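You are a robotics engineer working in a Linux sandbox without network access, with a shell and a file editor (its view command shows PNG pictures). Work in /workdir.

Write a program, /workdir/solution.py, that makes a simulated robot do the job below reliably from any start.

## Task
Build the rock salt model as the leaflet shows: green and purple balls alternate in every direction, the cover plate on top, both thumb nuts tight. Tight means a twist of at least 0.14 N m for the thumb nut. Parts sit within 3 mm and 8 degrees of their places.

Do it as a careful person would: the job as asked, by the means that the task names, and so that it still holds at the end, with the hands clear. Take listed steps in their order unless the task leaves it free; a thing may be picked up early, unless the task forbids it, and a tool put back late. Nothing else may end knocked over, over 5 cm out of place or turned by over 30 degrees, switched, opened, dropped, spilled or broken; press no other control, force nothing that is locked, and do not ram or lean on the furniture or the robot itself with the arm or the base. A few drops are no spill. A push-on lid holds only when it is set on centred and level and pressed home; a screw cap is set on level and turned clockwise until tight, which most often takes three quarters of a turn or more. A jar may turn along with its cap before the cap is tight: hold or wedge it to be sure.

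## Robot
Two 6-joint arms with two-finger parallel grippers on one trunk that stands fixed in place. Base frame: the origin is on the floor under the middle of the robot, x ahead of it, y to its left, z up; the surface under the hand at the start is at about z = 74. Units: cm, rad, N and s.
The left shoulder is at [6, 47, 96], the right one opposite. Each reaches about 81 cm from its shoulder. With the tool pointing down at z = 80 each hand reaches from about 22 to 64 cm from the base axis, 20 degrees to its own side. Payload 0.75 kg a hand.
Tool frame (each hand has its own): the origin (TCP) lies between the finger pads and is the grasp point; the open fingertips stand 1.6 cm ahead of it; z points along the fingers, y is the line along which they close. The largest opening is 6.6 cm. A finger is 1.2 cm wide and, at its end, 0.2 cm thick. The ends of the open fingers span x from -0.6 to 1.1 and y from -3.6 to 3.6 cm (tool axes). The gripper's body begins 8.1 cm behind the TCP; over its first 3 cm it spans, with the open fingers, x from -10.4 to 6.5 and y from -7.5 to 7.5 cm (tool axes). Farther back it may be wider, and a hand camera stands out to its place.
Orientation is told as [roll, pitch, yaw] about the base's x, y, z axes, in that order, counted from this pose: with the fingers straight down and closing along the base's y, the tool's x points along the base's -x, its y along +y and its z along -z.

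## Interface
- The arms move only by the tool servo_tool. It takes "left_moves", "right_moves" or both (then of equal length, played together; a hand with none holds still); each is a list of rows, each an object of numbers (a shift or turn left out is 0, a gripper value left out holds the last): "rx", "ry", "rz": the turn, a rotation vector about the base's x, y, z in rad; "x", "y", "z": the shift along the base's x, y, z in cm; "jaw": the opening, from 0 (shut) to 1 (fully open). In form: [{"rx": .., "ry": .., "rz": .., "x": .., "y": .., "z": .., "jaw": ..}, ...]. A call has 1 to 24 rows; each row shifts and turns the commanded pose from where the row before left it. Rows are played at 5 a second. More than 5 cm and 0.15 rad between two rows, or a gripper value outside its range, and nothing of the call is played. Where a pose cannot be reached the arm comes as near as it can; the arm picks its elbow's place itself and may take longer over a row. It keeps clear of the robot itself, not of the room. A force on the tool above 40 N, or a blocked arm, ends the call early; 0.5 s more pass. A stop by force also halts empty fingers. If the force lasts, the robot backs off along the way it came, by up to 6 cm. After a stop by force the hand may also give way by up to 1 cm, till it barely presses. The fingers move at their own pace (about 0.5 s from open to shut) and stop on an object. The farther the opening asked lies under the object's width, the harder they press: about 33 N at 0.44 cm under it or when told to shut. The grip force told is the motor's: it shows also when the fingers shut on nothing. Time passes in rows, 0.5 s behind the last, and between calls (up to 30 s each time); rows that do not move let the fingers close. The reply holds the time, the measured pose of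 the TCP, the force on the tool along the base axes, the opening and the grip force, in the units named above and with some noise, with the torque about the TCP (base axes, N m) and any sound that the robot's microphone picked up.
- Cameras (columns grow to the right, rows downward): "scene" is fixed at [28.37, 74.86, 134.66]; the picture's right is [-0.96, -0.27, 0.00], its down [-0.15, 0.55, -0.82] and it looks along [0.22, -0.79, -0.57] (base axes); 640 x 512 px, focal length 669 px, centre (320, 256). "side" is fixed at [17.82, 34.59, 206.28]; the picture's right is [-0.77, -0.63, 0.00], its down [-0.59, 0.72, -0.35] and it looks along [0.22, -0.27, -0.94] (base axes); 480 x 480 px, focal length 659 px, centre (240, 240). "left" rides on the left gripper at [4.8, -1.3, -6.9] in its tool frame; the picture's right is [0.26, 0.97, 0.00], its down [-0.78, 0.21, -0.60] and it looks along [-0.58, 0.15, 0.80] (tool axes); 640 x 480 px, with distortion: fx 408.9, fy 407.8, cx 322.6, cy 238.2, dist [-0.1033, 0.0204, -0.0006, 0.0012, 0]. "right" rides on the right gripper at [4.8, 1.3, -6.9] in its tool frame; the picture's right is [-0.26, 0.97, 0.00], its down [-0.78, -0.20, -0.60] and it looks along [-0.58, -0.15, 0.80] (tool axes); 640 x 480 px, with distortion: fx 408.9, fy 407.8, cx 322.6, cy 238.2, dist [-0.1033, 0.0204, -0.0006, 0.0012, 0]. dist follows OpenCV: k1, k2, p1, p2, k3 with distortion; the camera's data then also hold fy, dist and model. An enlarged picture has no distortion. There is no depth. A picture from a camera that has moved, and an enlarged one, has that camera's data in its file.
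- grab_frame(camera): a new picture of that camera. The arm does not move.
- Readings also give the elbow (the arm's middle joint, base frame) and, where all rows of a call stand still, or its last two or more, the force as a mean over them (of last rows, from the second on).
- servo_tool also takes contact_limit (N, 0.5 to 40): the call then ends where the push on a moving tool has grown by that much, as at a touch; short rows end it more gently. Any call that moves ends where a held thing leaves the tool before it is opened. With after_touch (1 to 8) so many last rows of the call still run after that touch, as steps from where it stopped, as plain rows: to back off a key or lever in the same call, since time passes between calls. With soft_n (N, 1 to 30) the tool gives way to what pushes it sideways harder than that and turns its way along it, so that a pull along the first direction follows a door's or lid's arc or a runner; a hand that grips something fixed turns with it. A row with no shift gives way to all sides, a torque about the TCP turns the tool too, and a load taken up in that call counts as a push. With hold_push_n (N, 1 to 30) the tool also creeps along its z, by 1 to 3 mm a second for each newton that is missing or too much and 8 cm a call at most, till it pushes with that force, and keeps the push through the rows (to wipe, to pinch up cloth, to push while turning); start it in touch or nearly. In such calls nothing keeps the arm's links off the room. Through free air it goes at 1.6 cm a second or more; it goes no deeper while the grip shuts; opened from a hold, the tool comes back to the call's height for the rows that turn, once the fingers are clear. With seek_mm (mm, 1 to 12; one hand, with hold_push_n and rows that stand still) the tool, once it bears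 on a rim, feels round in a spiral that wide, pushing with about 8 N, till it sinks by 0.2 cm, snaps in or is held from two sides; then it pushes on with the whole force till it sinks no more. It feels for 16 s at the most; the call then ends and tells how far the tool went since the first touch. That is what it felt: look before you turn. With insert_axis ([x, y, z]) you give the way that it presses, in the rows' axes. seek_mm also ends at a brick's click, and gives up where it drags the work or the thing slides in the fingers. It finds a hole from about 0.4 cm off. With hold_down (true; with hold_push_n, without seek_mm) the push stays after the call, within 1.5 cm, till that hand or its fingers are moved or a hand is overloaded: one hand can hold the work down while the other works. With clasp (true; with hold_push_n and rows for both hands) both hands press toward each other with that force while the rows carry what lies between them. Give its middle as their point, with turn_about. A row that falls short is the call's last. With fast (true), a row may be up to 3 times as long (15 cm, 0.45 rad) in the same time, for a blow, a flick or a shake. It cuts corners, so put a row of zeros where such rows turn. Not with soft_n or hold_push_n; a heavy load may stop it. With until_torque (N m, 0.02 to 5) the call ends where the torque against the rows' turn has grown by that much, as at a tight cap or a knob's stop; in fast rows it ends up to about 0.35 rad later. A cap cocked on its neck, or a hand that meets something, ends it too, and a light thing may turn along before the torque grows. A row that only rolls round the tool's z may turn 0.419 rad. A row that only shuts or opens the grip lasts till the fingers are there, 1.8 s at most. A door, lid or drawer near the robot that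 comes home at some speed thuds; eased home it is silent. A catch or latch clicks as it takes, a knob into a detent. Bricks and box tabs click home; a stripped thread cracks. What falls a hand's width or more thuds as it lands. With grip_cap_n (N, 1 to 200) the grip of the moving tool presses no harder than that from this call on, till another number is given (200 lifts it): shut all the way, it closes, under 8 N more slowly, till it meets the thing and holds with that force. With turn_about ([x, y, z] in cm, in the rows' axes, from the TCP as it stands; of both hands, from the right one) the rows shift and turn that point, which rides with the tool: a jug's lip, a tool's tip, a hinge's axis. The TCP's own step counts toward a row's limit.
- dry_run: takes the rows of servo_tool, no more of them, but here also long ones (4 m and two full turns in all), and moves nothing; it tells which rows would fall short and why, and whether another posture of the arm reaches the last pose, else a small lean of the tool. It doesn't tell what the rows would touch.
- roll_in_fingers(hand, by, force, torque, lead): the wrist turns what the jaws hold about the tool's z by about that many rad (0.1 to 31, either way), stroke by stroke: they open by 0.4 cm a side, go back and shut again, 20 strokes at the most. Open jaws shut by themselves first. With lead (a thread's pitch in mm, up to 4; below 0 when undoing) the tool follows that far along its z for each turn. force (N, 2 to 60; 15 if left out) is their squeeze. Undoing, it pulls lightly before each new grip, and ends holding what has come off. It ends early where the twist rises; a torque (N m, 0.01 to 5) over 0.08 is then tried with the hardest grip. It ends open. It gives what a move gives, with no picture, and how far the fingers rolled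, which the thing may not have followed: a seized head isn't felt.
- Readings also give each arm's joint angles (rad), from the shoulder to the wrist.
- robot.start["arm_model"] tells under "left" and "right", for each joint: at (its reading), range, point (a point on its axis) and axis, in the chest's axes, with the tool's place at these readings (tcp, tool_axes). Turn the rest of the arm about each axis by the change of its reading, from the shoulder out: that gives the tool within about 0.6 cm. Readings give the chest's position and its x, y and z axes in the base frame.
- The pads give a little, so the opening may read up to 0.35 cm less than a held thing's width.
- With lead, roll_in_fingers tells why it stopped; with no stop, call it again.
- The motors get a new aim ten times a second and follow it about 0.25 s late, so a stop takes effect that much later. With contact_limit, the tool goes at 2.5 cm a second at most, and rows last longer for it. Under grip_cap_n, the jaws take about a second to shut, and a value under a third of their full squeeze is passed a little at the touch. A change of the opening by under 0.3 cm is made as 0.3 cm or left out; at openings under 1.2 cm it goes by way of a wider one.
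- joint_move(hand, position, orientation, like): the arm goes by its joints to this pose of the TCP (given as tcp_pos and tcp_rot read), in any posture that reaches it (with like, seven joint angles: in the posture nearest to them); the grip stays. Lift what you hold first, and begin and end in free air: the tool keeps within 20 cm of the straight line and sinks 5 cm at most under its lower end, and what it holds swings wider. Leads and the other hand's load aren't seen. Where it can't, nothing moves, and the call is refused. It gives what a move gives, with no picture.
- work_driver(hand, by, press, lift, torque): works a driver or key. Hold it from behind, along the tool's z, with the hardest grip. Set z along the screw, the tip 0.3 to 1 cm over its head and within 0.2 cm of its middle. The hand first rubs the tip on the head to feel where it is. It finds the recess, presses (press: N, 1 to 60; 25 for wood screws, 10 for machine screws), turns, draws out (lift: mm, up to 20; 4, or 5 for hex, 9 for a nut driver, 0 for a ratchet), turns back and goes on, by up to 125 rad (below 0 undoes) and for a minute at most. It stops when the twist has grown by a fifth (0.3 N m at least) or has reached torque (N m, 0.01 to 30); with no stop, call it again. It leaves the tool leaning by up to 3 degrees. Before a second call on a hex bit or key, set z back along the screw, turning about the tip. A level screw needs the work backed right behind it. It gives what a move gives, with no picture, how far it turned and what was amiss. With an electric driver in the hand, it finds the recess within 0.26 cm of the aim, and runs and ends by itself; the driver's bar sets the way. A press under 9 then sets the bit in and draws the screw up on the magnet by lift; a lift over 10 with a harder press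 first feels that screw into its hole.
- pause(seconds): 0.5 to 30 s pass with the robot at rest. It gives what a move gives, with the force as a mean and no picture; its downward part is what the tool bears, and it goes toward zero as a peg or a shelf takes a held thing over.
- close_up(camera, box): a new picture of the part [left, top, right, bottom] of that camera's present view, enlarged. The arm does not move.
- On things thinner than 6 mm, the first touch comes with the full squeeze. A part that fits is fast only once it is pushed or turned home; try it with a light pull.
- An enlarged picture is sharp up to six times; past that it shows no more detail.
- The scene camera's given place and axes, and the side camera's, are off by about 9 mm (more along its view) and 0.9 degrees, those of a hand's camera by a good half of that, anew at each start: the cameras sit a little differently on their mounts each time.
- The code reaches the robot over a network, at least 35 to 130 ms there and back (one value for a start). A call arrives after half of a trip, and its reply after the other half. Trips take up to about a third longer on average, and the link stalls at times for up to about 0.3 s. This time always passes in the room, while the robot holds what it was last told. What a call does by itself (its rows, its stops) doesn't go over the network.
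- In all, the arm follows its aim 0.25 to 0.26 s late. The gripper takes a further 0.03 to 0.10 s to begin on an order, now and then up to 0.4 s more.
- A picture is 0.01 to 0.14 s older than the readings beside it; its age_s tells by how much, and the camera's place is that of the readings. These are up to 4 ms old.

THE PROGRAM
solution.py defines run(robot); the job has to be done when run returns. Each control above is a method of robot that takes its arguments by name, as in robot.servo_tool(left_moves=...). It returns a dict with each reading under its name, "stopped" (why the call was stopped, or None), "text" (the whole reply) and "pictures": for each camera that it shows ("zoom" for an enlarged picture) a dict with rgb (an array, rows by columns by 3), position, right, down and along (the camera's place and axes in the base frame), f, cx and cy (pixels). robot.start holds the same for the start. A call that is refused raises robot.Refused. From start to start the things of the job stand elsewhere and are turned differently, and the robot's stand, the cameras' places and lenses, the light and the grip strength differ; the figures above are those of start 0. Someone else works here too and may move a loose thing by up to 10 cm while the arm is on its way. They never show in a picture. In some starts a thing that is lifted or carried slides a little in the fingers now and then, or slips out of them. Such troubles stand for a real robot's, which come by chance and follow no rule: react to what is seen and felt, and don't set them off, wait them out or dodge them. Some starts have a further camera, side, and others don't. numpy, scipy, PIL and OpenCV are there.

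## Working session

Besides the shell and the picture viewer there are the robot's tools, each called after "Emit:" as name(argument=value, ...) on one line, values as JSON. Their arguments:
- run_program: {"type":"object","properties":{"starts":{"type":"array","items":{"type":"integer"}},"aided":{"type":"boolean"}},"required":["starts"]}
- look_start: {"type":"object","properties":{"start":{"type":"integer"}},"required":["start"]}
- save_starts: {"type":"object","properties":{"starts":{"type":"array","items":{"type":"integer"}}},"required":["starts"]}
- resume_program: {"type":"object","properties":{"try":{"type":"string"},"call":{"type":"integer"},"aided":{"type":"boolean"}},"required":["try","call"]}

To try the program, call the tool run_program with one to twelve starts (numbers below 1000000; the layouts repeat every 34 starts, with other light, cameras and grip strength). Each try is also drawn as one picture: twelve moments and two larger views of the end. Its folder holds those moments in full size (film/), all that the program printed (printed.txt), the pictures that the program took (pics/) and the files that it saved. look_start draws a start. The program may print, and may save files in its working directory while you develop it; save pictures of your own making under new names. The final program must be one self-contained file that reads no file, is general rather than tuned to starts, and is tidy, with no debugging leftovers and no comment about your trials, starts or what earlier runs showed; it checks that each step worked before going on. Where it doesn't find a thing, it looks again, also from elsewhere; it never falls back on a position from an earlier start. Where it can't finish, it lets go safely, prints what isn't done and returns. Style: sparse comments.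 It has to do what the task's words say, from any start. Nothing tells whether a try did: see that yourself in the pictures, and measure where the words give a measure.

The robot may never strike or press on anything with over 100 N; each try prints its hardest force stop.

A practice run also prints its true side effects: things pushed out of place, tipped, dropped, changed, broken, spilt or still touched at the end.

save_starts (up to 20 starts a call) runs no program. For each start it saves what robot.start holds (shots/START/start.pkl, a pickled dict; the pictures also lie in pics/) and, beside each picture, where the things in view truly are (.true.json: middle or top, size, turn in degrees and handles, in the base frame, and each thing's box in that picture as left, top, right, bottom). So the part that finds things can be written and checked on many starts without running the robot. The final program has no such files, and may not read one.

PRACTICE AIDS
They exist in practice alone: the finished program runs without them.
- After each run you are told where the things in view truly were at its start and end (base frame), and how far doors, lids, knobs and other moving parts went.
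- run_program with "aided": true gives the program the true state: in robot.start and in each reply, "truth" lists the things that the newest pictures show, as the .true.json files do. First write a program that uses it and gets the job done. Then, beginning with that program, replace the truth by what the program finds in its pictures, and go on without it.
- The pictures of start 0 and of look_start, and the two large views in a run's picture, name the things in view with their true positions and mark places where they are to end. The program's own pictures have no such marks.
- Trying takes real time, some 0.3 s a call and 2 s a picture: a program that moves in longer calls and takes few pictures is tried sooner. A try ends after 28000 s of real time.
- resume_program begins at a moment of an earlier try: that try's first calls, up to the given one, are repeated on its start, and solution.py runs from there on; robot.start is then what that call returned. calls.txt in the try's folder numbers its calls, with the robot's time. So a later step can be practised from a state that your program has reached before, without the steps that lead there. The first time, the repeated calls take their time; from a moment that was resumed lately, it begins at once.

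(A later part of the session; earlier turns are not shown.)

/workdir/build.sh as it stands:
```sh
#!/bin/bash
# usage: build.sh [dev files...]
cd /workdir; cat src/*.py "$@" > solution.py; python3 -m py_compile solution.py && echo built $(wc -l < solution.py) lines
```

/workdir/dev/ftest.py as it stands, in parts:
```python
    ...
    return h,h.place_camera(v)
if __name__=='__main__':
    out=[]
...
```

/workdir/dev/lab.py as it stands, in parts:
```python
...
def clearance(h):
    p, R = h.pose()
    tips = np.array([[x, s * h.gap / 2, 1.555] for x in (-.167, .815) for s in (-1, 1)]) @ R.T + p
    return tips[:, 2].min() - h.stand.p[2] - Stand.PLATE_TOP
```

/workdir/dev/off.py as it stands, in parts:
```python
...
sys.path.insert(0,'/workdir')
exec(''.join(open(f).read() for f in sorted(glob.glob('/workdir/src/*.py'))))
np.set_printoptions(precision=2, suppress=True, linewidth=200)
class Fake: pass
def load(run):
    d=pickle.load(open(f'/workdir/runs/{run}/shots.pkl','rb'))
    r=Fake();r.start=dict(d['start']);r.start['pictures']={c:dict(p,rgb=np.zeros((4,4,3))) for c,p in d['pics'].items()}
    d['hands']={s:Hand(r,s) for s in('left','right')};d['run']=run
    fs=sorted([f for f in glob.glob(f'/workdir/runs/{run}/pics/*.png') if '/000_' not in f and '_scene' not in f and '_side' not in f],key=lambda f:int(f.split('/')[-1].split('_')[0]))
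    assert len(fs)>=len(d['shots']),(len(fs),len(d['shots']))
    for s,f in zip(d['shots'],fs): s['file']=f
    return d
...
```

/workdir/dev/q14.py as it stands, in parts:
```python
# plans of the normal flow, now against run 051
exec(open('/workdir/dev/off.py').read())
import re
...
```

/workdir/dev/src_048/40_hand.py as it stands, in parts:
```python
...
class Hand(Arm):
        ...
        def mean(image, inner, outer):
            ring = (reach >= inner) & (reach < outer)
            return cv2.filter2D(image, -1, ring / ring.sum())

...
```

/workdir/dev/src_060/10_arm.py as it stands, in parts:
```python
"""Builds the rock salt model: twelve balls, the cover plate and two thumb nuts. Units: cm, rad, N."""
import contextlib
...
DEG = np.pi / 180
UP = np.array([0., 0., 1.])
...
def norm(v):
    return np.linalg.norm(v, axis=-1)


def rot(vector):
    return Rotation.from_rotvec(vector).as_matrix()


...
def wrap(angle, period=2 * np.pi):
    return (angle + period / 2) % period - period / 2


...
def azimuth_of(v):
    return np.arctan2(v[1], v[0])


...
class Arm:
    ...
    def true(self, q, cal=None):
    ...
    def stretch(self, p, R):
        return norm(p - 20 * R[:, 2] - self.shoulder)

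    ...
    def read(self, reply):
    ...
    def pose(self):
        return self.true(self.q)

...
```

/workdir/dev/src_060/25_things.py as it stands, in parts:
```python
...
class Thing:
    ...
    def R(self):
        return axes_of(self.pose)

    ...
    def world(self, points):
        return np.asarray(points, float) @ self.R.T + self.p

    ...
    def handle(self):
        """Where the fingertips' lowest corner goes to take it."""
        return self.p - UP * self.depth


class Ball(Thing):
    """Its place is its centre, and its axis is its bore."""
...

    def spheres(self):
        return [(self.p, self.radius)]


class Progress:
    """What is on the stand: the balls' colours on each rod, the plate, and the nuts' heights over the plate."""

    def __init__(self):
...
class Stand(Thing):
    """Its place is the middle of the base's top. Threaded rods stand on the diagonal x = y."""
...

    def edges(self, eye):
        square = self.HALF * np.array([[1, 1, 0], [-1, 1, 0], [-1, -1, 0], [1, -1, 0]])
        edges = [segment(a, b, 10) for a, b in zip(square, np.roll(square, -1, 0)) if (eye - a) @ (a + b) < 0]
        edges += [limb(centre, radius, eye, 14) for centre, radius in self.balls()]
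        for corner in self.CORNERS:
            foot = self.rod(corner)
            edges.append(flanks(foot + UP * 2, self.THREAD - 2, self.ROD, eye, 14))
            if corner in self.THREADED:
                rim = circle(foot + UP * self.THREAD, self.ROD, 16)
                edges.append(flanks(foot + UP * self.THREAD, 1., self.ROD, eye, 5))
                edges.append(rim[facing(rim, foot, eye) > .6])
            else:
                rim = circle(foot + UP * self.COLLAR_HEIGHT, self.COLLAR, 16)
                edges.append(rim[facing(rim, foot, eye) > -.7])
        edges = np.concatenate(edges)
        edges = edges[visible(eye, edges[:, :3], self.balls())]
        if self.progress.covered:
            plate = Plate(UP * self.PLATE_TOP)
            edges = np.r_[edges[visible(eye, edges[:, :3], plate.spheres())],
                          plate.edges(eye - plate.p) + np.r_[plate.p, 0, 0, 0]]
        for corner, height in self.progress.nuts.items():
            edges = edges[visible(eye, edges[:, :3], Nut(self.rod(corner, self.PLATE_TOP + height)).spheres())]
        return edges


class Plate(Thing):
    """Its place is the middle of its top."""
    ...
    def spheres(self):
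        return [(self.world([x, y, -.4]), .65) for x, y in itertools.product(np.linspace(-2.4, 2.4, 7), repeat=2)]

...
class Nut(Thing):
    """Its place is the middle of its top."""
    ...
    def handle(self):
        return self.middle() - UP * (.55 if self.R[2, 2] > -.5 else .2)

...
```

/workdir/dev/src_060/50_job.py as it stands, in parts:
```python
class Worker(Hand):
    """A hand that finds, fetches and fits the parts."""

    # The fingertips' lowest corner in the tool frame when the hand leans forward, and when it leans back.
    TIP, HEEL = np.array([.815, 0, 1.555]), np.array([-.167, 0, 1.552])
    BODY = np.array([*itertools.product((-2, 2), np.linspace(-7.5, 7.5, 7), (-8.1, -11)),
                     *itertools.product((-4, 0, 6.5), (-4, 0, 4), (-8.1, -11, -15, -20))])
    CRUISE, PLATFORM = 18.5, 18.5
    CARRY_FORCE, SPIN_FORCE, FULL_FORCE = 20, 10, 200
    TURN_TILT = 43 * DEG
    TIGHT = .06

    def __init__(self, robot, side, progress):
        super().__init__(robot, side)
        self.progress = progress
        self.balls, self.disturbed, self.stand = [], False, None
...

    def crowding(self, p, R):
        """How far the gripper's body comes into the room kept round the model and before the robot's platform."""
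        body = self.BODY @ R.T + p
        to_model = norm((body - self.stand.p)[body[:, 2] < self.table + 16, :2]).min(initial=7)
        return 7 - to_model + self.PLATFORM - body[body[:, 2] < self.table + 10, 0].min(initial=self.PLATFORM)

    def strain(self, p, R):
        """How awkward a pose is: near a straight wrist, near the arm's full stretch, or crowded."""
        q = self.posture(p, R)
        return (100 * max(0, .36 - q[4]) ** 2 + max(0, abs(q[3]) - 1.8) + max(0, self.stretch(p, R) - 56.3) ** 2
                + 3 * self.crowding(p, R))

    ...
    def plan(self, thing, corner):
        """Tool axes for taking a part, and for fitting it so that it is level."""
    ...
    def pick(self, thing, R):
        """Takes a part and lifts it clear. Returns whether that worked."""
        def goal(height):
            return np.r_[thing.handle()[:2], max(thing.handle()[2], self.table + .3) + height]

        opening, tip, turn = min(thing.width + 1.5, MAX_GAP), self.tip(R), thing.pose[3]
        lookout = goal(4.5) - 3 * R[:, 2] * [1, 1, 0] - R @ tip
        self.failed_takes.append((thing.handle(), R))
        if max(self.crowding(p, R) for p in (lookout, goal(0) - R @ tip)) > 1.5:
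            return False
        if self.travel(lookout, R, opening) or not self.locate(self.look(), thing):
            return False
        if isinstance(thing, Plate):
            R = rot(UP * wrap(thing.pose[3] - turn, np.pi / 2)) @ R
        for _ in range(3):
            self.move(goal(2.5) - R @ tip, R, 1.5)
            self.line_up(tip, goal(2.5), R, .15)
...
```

```bash
cd /workdir && cat > dev/plans.py <<'E'
exec(open('/workdir/dev/off.py').read())
def layout(n):
    st=pickle.load(open(f'/workdir/shots/{n}/start.pkl','rb'))
    things={}
    for f in glob.glob(f'/workdir/shots/{n}/pics/*.true.json'):
        for t in json.load(open(f))['things']:
            things[(t['name'],)+tuple(t['centre'])]=t
    return st,list(things.values())
def worker(n,side='right'):
    st,things=layout(n)
    r=Fake(); r.start=st
    pr=Progress()
    for corners,colour in Stand.STEPS:
        for c in corners: pr.stacks[c].append(colour)
    h=Worker(r,side,pr); h.stand=Stand([51.5,1,75.7],0,pr)
    balls=[t['centre'] for t in things if 'ball' in t['name'] and t['centre'][1]*h.sign>0]
    h.board=np.r_[np.mean(balls,0)[:2],77]
    return h,things
def report(h,thing):
    take,fit=h.plan(thing,(0,0) if isinstance(thing,Plate) else (1,1))
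    g=lambda z: np.r_[thing.handle()[:2],thing.handle()[2]+z]
    tip=h.tip(take)
    look=g(4.5)-3*take[:,2]*[1,1,0]-take@tip
    return azimuth_of(take[:,2])/DEG,np.arccos(-take[2,2])/DEG,h.crowding(g(0)-take@tip,take),h.crowding(look,take),h.stretch(g(0)-take@tip,take)
if __name__=='__main__':
  for n in range(34):
    h,things=worker(n)
    s=f'{n:2d}'
    for t in things:
        if t['name']=='cover plate':
            p=Plate(np.r_[t['centre'][:2],76.4],wrap(t['yaw']*DEG,np.pi/2))
        elif t['name']=='thumb nut': p=Nut(np.r_[t['centre'][:2],76.2])
        else: continue
        s+=' | %s (%.0f,%.0f) az %3.0f t %2.0f cr %.1f/%.1f st %.1f'%((t['name'][6:9],*t['centre'][:2])+report(h,p))
    print(s,flush=True)
E
time python dev/plans.py
```

```text
 0 | pla (65,-25) az  18 t 40 cr 0.0/0.0 st 50.1 | nut (63,-19) az -10 t 40 cr 0.0/0.0 st 53.8 | nut (67,-31) az -30 t 40 cr 0.0/0.0 st 54.7
 1 | pla (67,-19) az  -5 t 46 cr 0.0/0.0 st 55.2 | nut (68,-12) az  20 t 46 cr 0.0/0.0 st 56.5 | nut (67,-25) az -20 t 40 cr 0.0/0.0 st 55.2
 2 | pla (65,-24) az   3 t 46 cr 0.0/0.0 st 49.6 | nut (64,-17) az  10 t 40 cr 0.0/0.0 st 53.2 | nut (65,-30) az -30 t 40 cr 0.0/0.0 st 53.4
 3 | pla (65,-18) az  -7 t 46 cr 0.0/0.0 st 54.3 | nut (66,-12) az  30 t 40 cr 0.0/0.0 st 56.5 | nut (64,-24) az -10 t 40 cr 0.0/0.0 st 51.9
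 4 | pla (66,-19) az   0 t 46 cr 0.0/0.0 st 53.5 | nut (66,-12) az  30 t 40 cr 0.0/0.0 st 56.3 | nut (66,-25) az -10 t 40 cr 0.0/0.0 st 53.0
 5 | pla (63,-20) az  23 t 40 cr 0.0/0.0 st 49.7 | nut (60,-15) az  10 t 40 cr 0.0/0.0 st 51.3 | nut (66,-26) az -20 t 40 cr 0.0/0.0 st 53.5
 6 | pla (69,-18) az  -4 t 46 cr 0.0/0.0 st 56.7 | nut (69,-12) az  30 t 46 cr 0.0/0.0 st 57.7 | nut (68,-24) az -20 t 42 cr 0.0/0.0 st 56.5
 7 | pla (66,-14) az   6 t 46 cr 0.0/0.0 st 54.9 | nut (65,-8) az  40 t 44 cr 0.0/0.0 st 56.7 | nut (66,-21) az   0 t 40 cr 0.0/0.0 st 54.2
 8 | pla (60,-26) az  -6 t 46 cr 0.0/0.0 st 45.3 | nut (60,-20) az   0 t 40 cr 0.0/0.0 st 49.7 | nut (59,-32) az -30 t 40 cr 0.0/0.0 st 46.9
 9 | pla (61,-18) az  -6 t 46 cr 0.0/0.0 st 50.9 | nut (62,-12) az  20 t 40 cr 0.0/0.0 st 53.5 | nut (61,-24) az -20 t 40 cr 0.0/0.0 st 50.3
10 | pla (64,-10) az   0 t 46 cr 2.1/3.0 st 56.8 | nut (64,-4) az  50 t 46 cr 1.5/0.8 st 58.1 | nut (64,-17) az  10 t 40 cr 0.0/0.0 st 53.0
11 | pla (66,-19) az  -4 t 46 cr 0.0/0.0 st 53.7 | nut (66,-12) az  30 t 40 cr 0.0/0.0 st 56.3 | nut (65,-25) az -10 t 40 cr 0.0/0.0 st 52.3
12 | pla (58,-16) az -19 t 46 cr 0.2/0.4 st 52.3 | nut (60,-10) az  50 t 40 cr 0.0/0.0 st 52.9 | nut (56,-22) az -10 t 40 cr 0.0/0.0 st 45.8
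13 | pla (64,-19) az  11 t 46 cr 0.0/0.0 st 50.5 | nut (63,-12) az  20 t 40 cr 0.0/0.0 st 53.8 | nut (65,-25) az -20 t 40 cr 0.0/0.0 st 54.0
14 | pla (64,-22) az  15 t 40 cr 0.0/0.0 st 50.2 | nut (62,-16) az  10 t 40 cr 0.0/0.0 st 52.2 | nut (66,-28) az -20 t 40 cr 0.0/0.0 st 52.8
15 | pla (66,-16) az  -3 t 46 cr 0.0/0.0 st 55.6 | nut (67,-10) az  40 t 46 cr 0.0/0.0 st 56.7 | nut (66,-22) az   0 t 40 cr 0.0/0.0 st 53.0
16 | pla (61,-15) az   2 t 46 cr 0.0/0.0 st 50.9 | nut (61,-9) az  50 t 40 cr 0.0/0.0 st 54.1 | nut (61,-22) az -10 t 40 cr 0.0/0.0 st 50.5
17 | pla (62,-17) az   5 t 46 cr 0.0/0.0 st 50.9 | nut (62,-10) az  40 t 40 cr 0.0/0.0 st 53.8 | nut (63,-23) az   0 t 40 cr 0.0/0.0 st 50.0
18 | pla (67,-19) az  -3 t 46 cr 0.0/0.0 st 54.2 | nut (67,-13) az  30 t 42 cr 0.0/0.0 st 56.4 | nut (66,-26) az -10 t 40 cr 0.0/0.0 st 53.1
19 | pla (66,-15) az  -5 t 46 cr 0.0/0.0 st 55.8 | nut (66,-9) az  40 t 46 cr 0.0/0.0 st 56.7 | nut (65,-21) az   0 t 40 cr 0.0/0.0 st 52.4
20 | pla (58,-17) az  -1 t 46 cr 0.0/0.0 st 48.2 | nut (58,-11) az  50 t 40 cr 0.0/0.0 st 51.1 | nut (58,-24) az   0 t 40 cr 0.0/0.0 st 45.5
21 | pla (64,-15) az  -9 t 46 cr 0.0/0.0 st 55.5 | nut (65,-9) az  40 t 44 cr 0.0/0.0 st 56.3 | nut (63,-22) az   0 t 40 cr 0.0/0.0 st 51.0
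22 | pla (65,-23) az   5 t 46 cr 0.0/0.0 st 49.9 | nut (64,-17) az  10 t 40 cr 0.0/0.0 st 53.5 | nut (66,-29) az -20 t 40 cr 0.0/0.0 st 52.3
23 | pla (68,-23) az -10 t 46 cr 0.0/0.0 st 54.6 | nut (69,-17) az  10 t 46 cr 0.0/0.0 st 56.1 | nut (67,-29) az -30 t 40 cr 0.0/0.0 st 55.3
24 | pla (60,-20) az   0 t 46 cr 0.0/0.0 st 47.3 | nut (60,-14) az  10 t 40 cr 0.0/0.0 st 51.1 | nut (60,-27) az -20 t 40 cr 0.0/0.0 st 48.3
25 | pla (61,-20) az  13 t 46 cr 0.0/0.0 st 46.7 | nut (59,-14) az  10 t 40 cr 0.0/0.0 st 50.7 | nut (62,-26) az -30 t 40 cr 0.0/0.0 st 52.4
26 | pla (66,-19) az   0 t 46 cr 0.0/0.0 st 53.3 | nut (66,-13) az  20 t 40 cr 0.0/0.0 st 56.3 | nut (66,-25) az -20 t 40 cr 0.0/0.0 st 54.4
27 | pla (63,-19) az  -7 t 46 cr 0.0/0.0 st 52.0 | nut (64,-13) az  20 t 40 cr 0.0/0.0 st 54.5 | nut (63,-26) az -10 t 40 cr 0.0/0.0 st 49.8
28 | pla (65,-20) az  -4 t 46 cr 0.0/0.0 st 52.2 | nut (65,-14) az  40 t 40 cr 0.0/0.0 st 55.1 | nut (64,-27) az -10 t 40 cr 0.0/0.0 st 50.8
29 | pla (62,-24) az -19 t 46 cr 0.0/0.0 st 49.9 | nut (64,-18) az  10 t 40 cr 0.0/0.0 st 51.9 | nut (59,-30) az -30 t 40 cr 0.0/0.0 st 48.0
30 | pla (62,-18) az   1 t 46 cr 0.0/0.0 st 50.4 | nut (62,-12) az  20 t 40 cr 0.0/0.0 st 53.4 | nut (62,-25) az -20 t 40 cr 0.0/0.0 st 51.5
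31 | pla (65,-17) az  -4 t 46 cr 0.0/0.0 st 54.2 | nut (66,-11) az  20 t 42 cr 0.0/0.0 st 56.4 | nut (65,-24) az -10 t 40 cr 0.0/0.0 st 52.5
32 | pla (66,-21) az  22 t 40 cr 0.0/0.0 st 52.4 | nut (64,-15) az  10 t 40 cr 0.0/0.0 st 53.9 | nut (68,-27) az -20 t 40 cr 0.0/0.0 st 55.9
33 | pla (67,-21) az  -9 t 46 cr 0.0/0.0 st 54.5 | nut (68,-15) az  30 t 42 cr 0.0/0.0 st 56.3 | nut (66,-28) az -20 t 40 cr 0.0/0.0 st 53.6
real	5m3.997s
user	5m3.:00s
sys	0m0.064s
```

```bash
cd /workdir && nproc && grep -n "BODY\|PLATFORM\|crowding" src/*.py dev/*.py | grep -v src_ | head -30 && python - <<'E'
import re
p='src/50_job.py'; s=open(p).read()
old=s[s.index("    def crowding(self, p, R):"):s.index("    def strain(self, p, R):")]
new='''    def clearance(self, p, R):
        """How near the gripper's body comes to the model or the robot's platform on its way down to a pose."""
        body = self.BODY @ R.T + p
        centres, radii = map(np.array, zip(*self.stand.spheres()))
        to_model = norm(np.maximum(body[:, None] - centres, [-np.inf, -np.inf, 0])) - radii
        return np.min(body[body[:, 2] < self.table + 10, 0] - self.PLATFORM, initial=to_model.min())

'''
s=s.replace(old,new)
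s=s.replace("""                + 3 * self.crowding(p, R))""","""                + 1.5 * max(0, 3 - self.clearance(p, R)) ** 2)""")
s=s.replace("if max(self.crowding(p, R) for p in (lookout, goal(0) - R @ tip)) > 1.5:","if min(self.clearance(p, R) for p in (lookout, goal(0) - R @ tip)) < .3:")
s=s.replace("""*itertools.product((-4, 0, 6.5), (-4, 0, 4), (-8.1, -11, -15, -20))])""","""*itertools.product((-4, 0, 3.5, 6.5), (-4, -2, 0, 2, 4), (-8.1, -11, -14, -17, -20))])""")
s=s.replace("CRUISE, PLATFORM = 18.5, 18.5","CRUISE, PLATFORM = 18.5, 16.7")
open(p,'w').write(s)
p='src/25_things.py'; s=open(p).read()
s=s.replace('''    def edges(self, eye):
        square = self.HALF *''','''    def spheres(self):
        parts = self.balls() + [(self.tip(corner), 1.2) for corner in self.CORNERS]
        parts += Plate(UP * self.PLATE_TOP).spheres() * self.progress.covered
        return [(self.world(centre), radius) for centre, radius in parts]

    def edges(self, eye):
        square = self.HALF *''',1)
open(p,'w').write(s)
E
diff -r dev/src_060 src; grep -n "spheres()" src/*.py
```

```text
2
src/50_job.py:8:    BODY = np.array([*itertools.product((-2, 2), np.linspace(-7.5, 7.5, 7), (-8.1, -11)),
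src/50_job.py:10:    CRUISE, PLATFORM = 18.5, 18.5
src/50_job.py:169:    def crowding(self, p, R):
src/50_job.py:171:        body = self.BODY @ R.T + p
src/50_job.py:173:        return 7 - to_model + self.PLATFORM - body[body[:, 2] < self.table + 10, 0].min(initial=self.PLATFORM)
src/50_job.py:179:                + 3 * self.crowding(p, R))
src/50_job.py:187:        body = self.BODY @ R.T + p
src/50_job.py:228:        if max(self.crowding(p, R) for p in (lookout, goal(0) - R @ tip)) > 1.5:
dev/p5.py:17:        R,R2=h.plan(th,c); p=th.p-UP*th.depth-R@h.TIP; body=h.BODY@R.T+p; q=h.posture(p,R)
dev/plans.py:24:    return azimuth_of(take[:,2])/DEG,np.arccos(-take[2,2])/DEG,h.crowding(g(0)-take@tip,take),h.crowding(look,take),h.stretch(g(0)-take@tip,take)
dev/q14.py:20:        g=t.handle()-a@w.tip(a); c=max(w.crowding(g,a),w.crowding(g+UP*4.5-3*a[:,2]*[1,1,0],a))
dev/solution_054.py:964:    BODY = np.array([*itertools.product((-2, 2), np.linspace(-7.5, 7.5, 7), (-8.1, -11)),
dev/solution_054.py:1126:        q, body = self.posture(p, R), self.BODY @ R.T + p
dev/solution_054.py:1128:        crowding = 7 - norm(low[:, :2] - self.stand.p[:2]).min(initial=7)
dev/solution_054.py:1130:                + 3 * crowding)
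dev/solution_054.py:1138:        body = self.BODY @ R.T + p
dev/solution_060.py:970:    BODY = np.array([*itertools.product((-2, 2), np.linspace(-7.5, 7.5, 7), (-8.1, -11)),
dev/solution_060.py:972:    CRUISE, PLATFORM = 18.5, 18.5
dev/solution_060.py:1131:    def crowding(self, p, R):
dev/solution_060.py:1133:        body = self.BODY @ R.T + p
dev/solution_060.py:1135:        return 7 - to_model + self.PLATFORM - body[body[:, 2] < self.table + 10, 0].min(initial=self.PLATFORM)
dev/solution_060.py:1141:                + 3 * self.crowding(p, R))
dev/solution_060.py:1149:        body = self.BODY @ R.T + p
dev/solution_060.py:1190:        if max(self.crowding(p, R) for p in (lookout, goal(0) - R @ tip)) > 1.5:
diff -r dev/src_060/25_things.py src/25_things.py
161a162,166
>     def spheres(self):
>         parts = self.balls() + [(self.tip(corner), 1.2) for corner in self.CORNERS]
>         parts += Plate(UP * self.PLATE_TOP).spheres() * self.progress.covered
>         return [(self.world(centre), radius) for centre, radius in parts]
> 
diff -r dev/src_060/50_job.py src/50_job.py
9,10c9,10
<                      *itertools.product((-4, 0, 6.5), (-4, 0, 4), (-8.1, -11, -15, -20))])
<     CRUISE, PLATFORM = 18.5, 18.5
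---
>                      *itertools.product((-4, 0, 3.5, 6.5), (-4, -2, 0, 2, 4), (-8.1, -11, -14, -17, -20))])
>     CRUISE, PLATFORM = 18.5, 16.7
169,170c169,170
<     def crowding(self, p, R):
<         """How far the gripper's body comes into the room kept round the model and before the robot's platform."""
---
>     def clearance(self, p, R):
>         """How near the gripper's body comes to the model or the robot's platform on its way down to a pose."""
172,173c172,174
<         to_model = norm((body - self.stand.p)[body[:, 2] < self.table + 16, :2]).min(initial=7)
<         return 7 - to_model + self.PLATFORM - body[body[:, 2] < self.table + 10, 0].min(initial=self.PLATFORM)
---
>         centres, radii = map(np.array, zip(*self.stand.spheres()))
>         to_model = norm(np.maximum(body[:, None] - centres, [-np.inf, -np.inf, 0])) - radii
>         return np.min(body[body[:, 2] < self.table + 10, 0] - self.PLATFORM, initial=to_model.min())
179c180
<                 + 3 * self.crowding(p, R))
---
>                 + 1.5 * max(0, 3 - self.clearance(p, R)) ** 2)
228c229
<         if max(self.crowding(p, R) for p in (lookout, goal(0) - R @ tip)) > 1.5:
---
>         if min(self.clearance(p, R) for p in (lookout, goal(0) - R @ tip)) < .3:
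src/25_things.py:164:        parts += Plate(UP * self.PLATE_TOP).spheres() * self.progress.covered
src/25_things.py:185:            edges = np.r_[edges[visible(eye, edges[:, :3], plate.spheres())],
src/25_things.py:188:            edges = edges[visible(eye, edges[:, :3], Nut(self.rod(corner, self.PLATE_TOP + height)).spheres())]
src/40_hand.py:165:        spheres = self.load.spheres() if self.load and self.load is not thing else []
src/40_hand.py:230:        shown &= visible(view.p, points, self.load.spheres() if self.load else [])
src/50_job.py:172:        centres, radii = map(np.array, zip(*self.stand.spheres()))
```

```bash
cd /workdir && sed -i 's/h.crowding(/h.clearance(/g' dev/plans.py && cat > dev/grid.py <<'E'
__name__='x'
exec(open('/workdir/dev/plans.py').read())
h,things=worker(10)
mode=sys.argv[1]
if mode=='plate':
  for y in (-8,-11,-14):
    for x in (58,60,62,64,66,68):
        s=f'({x},{y})'
        for yaw in (-20,-10,0,10,20):
            pts=np.array([[a,b,0] for a in np.linspace(-3,3,7) for b in np.linspace(-8.5,8.5,18)])@rot(UP*yaw*DEG).T+[x,y,0]
            if (np.abs(pts[:,:2]-[51.5,1]).max(1)<6.5).any(): s+=' |   overlap            '; continue
            az,t,c0,c1,st=report(h,Plate([x,y,76.4],yaw*DEG))
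            s+=' | %3.0f/%2.0f %4.1f %4.1f %4.1f%s'%(az,t,c0,c1,st,'!' if min(c0,c1)<.3 or st>58.8 else ' ')
        print(s,flush=True)
else:
  h.progress.covered=True
  for y in (-2,-4,-6,-8,-10):
    s=f'y={y:3d}'
    for x in (58,60,62,64,66,68):
        az,t,c0,c1,st=report(h,Nut([x,y,76.2]))
        s+=' | %d: %3.0f/%2.0f %4.1f %4.1f %4.1f%s'%(x,az,t,c0,c1,st,'!' if min(c0,c1)<.3 or st>58.8 else ' ')
    print(s,flush=True)
E
export OMP_NUM_THREADS=1; (python dev/grid.py plate > /tmp/chk/g1.txt 2>&1 & python dev/grid.py nut > /tmp/chk/g2.txt 2>&1; wait); cat /tmp/chk/g1.txt /tmp/chk/g2.txt
```

```text
(58,-8) |   overlap             |   overlap             |   overlap             |   overlap             |   overlap            
(60,-8) |  70/46  7.5 10.3 55.1  |   overlap             |   overlap             |   overlap             |   overlap            
(62,-8) |  70/46  8.0 10.4 56.9  |  80/46  9.4 12.0 58.9! |   0/44 -0.6 -0.5 57.2! |   overlap             |   overlap            
(64,-8) |  70/46  8.2 10.5 58.7  |  80/46  9.7 12.2 60.7! |   0/44  0.1 -0.0 58.7! |  10/46  0.3  0.5 56.8! |  20/46  1.1  2.4 55.7 
(66,-8) |  70/46  8.8 10.9 60.5! |  80/46 10.3 12.6 62.5! |   0/46  1.3  0.0 59.8! |  10/46  1.3  1.0 58.3  |  20/46  2.2  2.6 57.3 
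(68,-8) |  70/46  9.7 11.6 62.3! |  80/46 11.1 13.4 64.4! |   0/46  1.4  1.8 61.3! |  10/46  2.8  1.6 59.9! |  20/46  3.3  3.4 58.9!
(58,-11) |   overlap             |   overlap             |   overlap             |   overlap             |   overlap            
(60,-11) |  70/46 10.5 13.2 53.8  |  80/46 12.0 14.5 55.9  |   overlap             |   overlap             |   overlap            
(62,-11) |  70/46 10.8 13.4 55.7  |  80/46 12.3 14.9 57.7  |   0/44  1.1  1.7 55.2  |   overlap             |   overlap            
(64,-11) |  70/46 11.0 13.4 57.5  | -10/46  1.5  0.1 58.2! |   0/46  1.8  1.8 56.4  |  10/46  2.7  3.5 54.9  |  20/46  4.0  5.0 54.0 
(66,-11) |  70/46 11.5 13.8 59.3! | -10/46  1.4  1.4 59.7! |   0/46  2.7  1.9 57.9  |  10/46  3.5  3.8 56.5  |  20/46  4.6  5.5 55.6 
(68,-11) |  70/46 12.2 14.3 61.2! | -10/46  1.8  2.0 61.3! |   0/46  4.2  2.9 59.5! |  10/46  4.5  4.2 58.1  |  20/46  5.7  6.1 57.3 
(58,-14) | -20/44  1.4  1.1 54.2  |   overlap             |   0/46  3.8  4.3 49.9  |   overlap             |   overlap            
(60,-14) | -20/46  1.7  1.4 55.5  | -10/46  2.5  2.7 53.3  |   0/46  3.8  4.1 51.4  |  10/46  5.3  5.9 49.9  |  20/46  6.5  7.6 49.0 
(62,-14) | -20/46  2.3  1.1 56.9  | -10/46  2.9  3.0 54.7  |   0/46  3.9  4.5 52.9  |  10/46  5.3  5.9 51.5  |  20/44  6.8  7.6 51.1 
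(64,-14) |  70/44 13.7 16.1 56.7  | -10/46  3.4  2.8 56.3  |   0/46  4.4  4.7 54.5  |  10/46  5.5  6.4 53.1  |  20/44  6.9  7.8 52.8 
(66,-14) |  70/46 14.3 16.7 58.3  | -10/46  4.4  3.4 57.8  |   0/46  4.9  4.7 56.1  |  10/46  6.2  6.7 54.8  |  20/44  7.4  8.4 54.5 
(68,-14) |  70/46 14.9 17.2 60.2! | -10/46  4.4  4.6 59.4! |   0/46  6.0  5.3 57.7  |  10/46  6.9  7.0 56.4  |  20/46  8.2  8.9 55.7 
y= -2 | 58:  70/46  1.5  4.5 56.4  | 60:  70/46  1.7  4.4 58.1  | 62:  60/46  0.5  3.0 58.4  | 64:  50/46  0.4  1.3 59.1! | 66:  50/46  1.2  2.3 60.8! | 68:  40/46  1.4  1.4 62.0!
y= -4 | 58:  70/44  3.1  6.1 55.8  | 60:  70/46  3.6  6.3 57.1  | 62:  60/46  2.5  4.8 57.3  | 64:  50/46  1.3  3.1 58.0  | 66:  50/46  2.9  3.6 59.7! | 68:  40/46  2.8  3.0 60.8!
y= -6 | 58:  60/40  3.1  5.8 54.3  | 60:  60/40  3.3  5.7 56.0  | 62:  50/46  3.0  5.0 55.3  | 64:  50/46  3.1  5.0 57.0  | 66:  40/46  3.0  3.8 58.1  | 68:  30/46  2.9  2.9 59.7!
y= -8 | 58:  50/40  3.6  6.1 52.3  | 60:  50/40  3.9  6.0 54.0  | 62:  40/40  2.8  4.6 55.2  | 64:  40/42  3.5  4.9 56.3  | 66:  30/46  3.2  4.1 56.9  | 68:  30/46  4.4  4.7 58.6 
y=-10 | 58:  60/40  7.1  9.7 52.2  | 60:  50/40  5.8  8.0 53.0  | 62:  40/40  4.8  6.5 54.1  | 64:  30/40  4.4  5.2 55.7  | 66:  30/44  5.0  5.8 56.3  | 68:  30/46  6.0  6.6 57.5 
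```

```bash
cd /workdir && python - <<'E'
p='src/50_job.py'; s=open(p).read()
s=s.replace("""        lookout = goal(4.5) - 3 * R[:, 2] * [1, 1, 0] - R @ tip
""","""        lookouts = [goal(4.5) - 3 * R[:, 2] * [1, 1, 0] + side * R[:, 1] - R @ tip for side in (0, -1, 1)]
        lookout = max(lookouts, key=lambda p: min(self.clearance(p, R), 2))
""")
s=s.replace("for p in (lookout, goal(0) - R @ tip)) < .3:","for p in (lookout, goal(0) - R @ tip)) < 0:")
s=s.replace("CRUISE, PLATFORM = 18.5, 16.7","CRUISE, PLATFORM = 18.5, 17.")
open(p,'w').write(s)
E
cat > dev/cmp.py <<'E'
"""Compares old and new plans (balls of both hands, plate, nuts) over the layouts."""
import sys,glob
which=sys.argv[1]
src=open('/workdir/dev/plans.py').read().replace("exec(open('/workdir/dev/off.py').read())","")
off=open('/workdir/dev/off.py').read()
if which=='old': off=off.replace("/workdir/src/*.py","/workdir/dev/src_060/*.py")
__name__='x'
exec(off); exec(src)
for n in (0,1,7,8,10,12,16,20,24,25,27,30):
    out=f'{n:2d}'
    for side in ('left','right'):
        h,things=worker(n,side)
        full={c:list(v) for c,v in h.progress.stacks.items()}
        balls=[Ball('green' if 'chl' in t['name'] else 'purple',t['centre']) for t in things if 'ball' in t['name'] and t['centre'][1]*h.sign>0]
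        h.balls=list(balls)
        for step,(corners,colour) in enumerate(Stand.STEPS):
            h.progress.stacks={c:v[:step//2] for c,v in full.items()}
            b=min([b for b in h.balls if b.colour==colour],key=lambda b:norm(b.p-h.shoulder)); h.balls.remove(b)
            take,fit=h.plan(b,corners[0]); out+=' %4.0f/%2.0f'%(azimuth_of(take[:,2])/DEG,np.arccos(-take[2,2])/DEG)
        out+=' |'
    h.progress.stacks=full
    for t in sorted(things,key=lambda t:t['name']):
        if t['name']=='cover plate': p=Plate(np.r_[t['centre'][:2],76.4],wrap(t['yaw']*DEG,np.pi/2))
        elif t['name']=='thumb nut': p=Nut(np.r_[t['centre'][:2],76.2]); h.progress.covered=True
        else: continue
        take,fit=h.plan(p,(0,0) if isinstance(p,Plate) else (1,1)); out+=' %4.0f/%2.0f'%(azimuth_of(take[:,2])/DEG,np.arccos(-take[2,2])/DEG)
    print(out,flush=True)
E
export OMP_NUM_THREADS=1; (timeout 560 python dev/cmp.py old > /tmp/chk/c1.txt 2>&1 & timeout 560 python dev/cmp.py new > /tmp/chk/c2.txt 2>&1; wait); paste -d'\n' /tmp/chk/c1.txt /tmp/chk/c2.txt
```

```text
 0    0/24   10/30    0/30    0/24    0/24    0/30 |    0/34    0/40    0/40    0/34    0/34    0/42 |   18/40  -10/40  -30/40
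 0    0/24   10/30    0/30    0/24    0/24    0/30 |    0/34    0/40    0/40    0/34    0/34    0/40 |   18/40  -10/40  -30/40
 1    0/24   10/30    0/30    0/24    0/24    0/30 |    0/38    0/40    0/40  -10/34    0/34    0/40 |   -5/46   20/46  -20/40
 1    0/24   10/30    0/30    0/24    0/24    0/30 |    0/38    0/40    0/40  -10/34    0/34    0/40 |   -5/46   20/46  -20/40
 7    0/24    0/30    0/30    0/24    0/24    0/30 |    0/34    0/40    0/40    0/34    0/34    0/40 |    6/46   40/44    0/40
 7    0/24    0/30    0/30    0/24    0/24    0/30 |    0/34    0/40    0/40    0/34    0/34    0/40 |    6/46   40/44    0/40
 8    0/24   10/30    0/30    0/24    0/24    0/30 |    0/36    0/40    0/40  -10/34    0/34    0/40 |   -6/46    0/40  -30/40
 8    0/24   10/30    0/30    0/24    0/24    0/30 |    0/36    0/40    0/40  -10/34    0/34    0/40 |   -6/46    0/40  -30/40
10    0/24    0/30    0/30    0/24  -20/24    0/30 |    0/34    0/40    0/40    0/38    0/34    0/40 |    0/46   50/46   10/40
10    0/24    0/30    0/30    0/24  -10/26    0/30 |    0/34    0/40    0/40    0/38    0/34    0/40 |    0/46   50/46   10/40
12    0/24   10/30    0/30    0/24    0/24    0/30 |    0/34    0/40    0/40    0/34    0/34    0/40 |  -19/46   50/40  -10/40
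12    0/24   10/30    0/30    0/24    0/24    0/30 |    0/34    0/40    0/40    0/34    0/34    0/40 |  -19/46   50/40  -10/40
16    0/24   10/30    0/30    0/24  -10/24    0/30 |    0/34    0/40    0/40    0/34    0/34    0/40 |    2/46   50/40  -10/40
16    0/24   10/30    0/30    0/24    0/24    0/30 |    0/34    0/40    0/40    0/34    0/34    0/40 |    2/46   50/40  -10/40
20    0/24    0/30    0/30    0/24    0/24    0/30 |  -10/34    0/40    0/40  -10/34    0/34    0/40 |   -1/46   50/40    0/40
20    0/24    0/30    0/30    0/24    0/24    0/30 |  -10/34    0/40    0/40  -10/34    0/34    0/40 |   -1/46   50/40    0/40
24    0/24    0/30  -20/30    0/24    0/32    0/30 |    0/34    0/40    0/40    0/34    0/34    0/40 |    0/46   10/40  -20/40
24    0/24    0/30    0/30    0/24    0/32    0/30 |    0/34    0/40    0/40    0/34    0/34    0/40 |    0/46   10/40  -20/40
25    0/24   10/30    0/30    0/24    0/24    0/30 |    0/34    0/40    0/40    0/34    0/34    0/40 |   13/46   10/40  -30/40
25    0/24   10/30    0/30    0/24    0/24    0/30 |    0/34    0/40    0/40    0/34    0/34    0/40 |   13/46   10/40  -30/40
27    0/24    0/34    0/30    0/24    0/24    0/30 |    0/34  -10/40    0/40    0/34    0/34    0/40 |   -7/46   20/40  -10/40
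27    0/24    0/34    0/30    0/24    0/24    0/30 |    0/34  -10/40    0/40    0/34    0/34    0/40 |   -7/46   20/40  -10/40
30    0/24    0/30    0/30    0/24  -10/24    0/30 |    0/34    0/40    0/40    0/34    0/34    0/40 |    1/46   20/40  -20/40
30    0/24    0/30    0/30    0/24    0/24    0/30 |    0/34    0/40    0/40    0/34    0/34    0/40 |    1/46   20/40  -20/40
```

```bash
cd /workdir && ./build.sh dev/hook.py dev/full.py
```

```text
built 1747 lines
```

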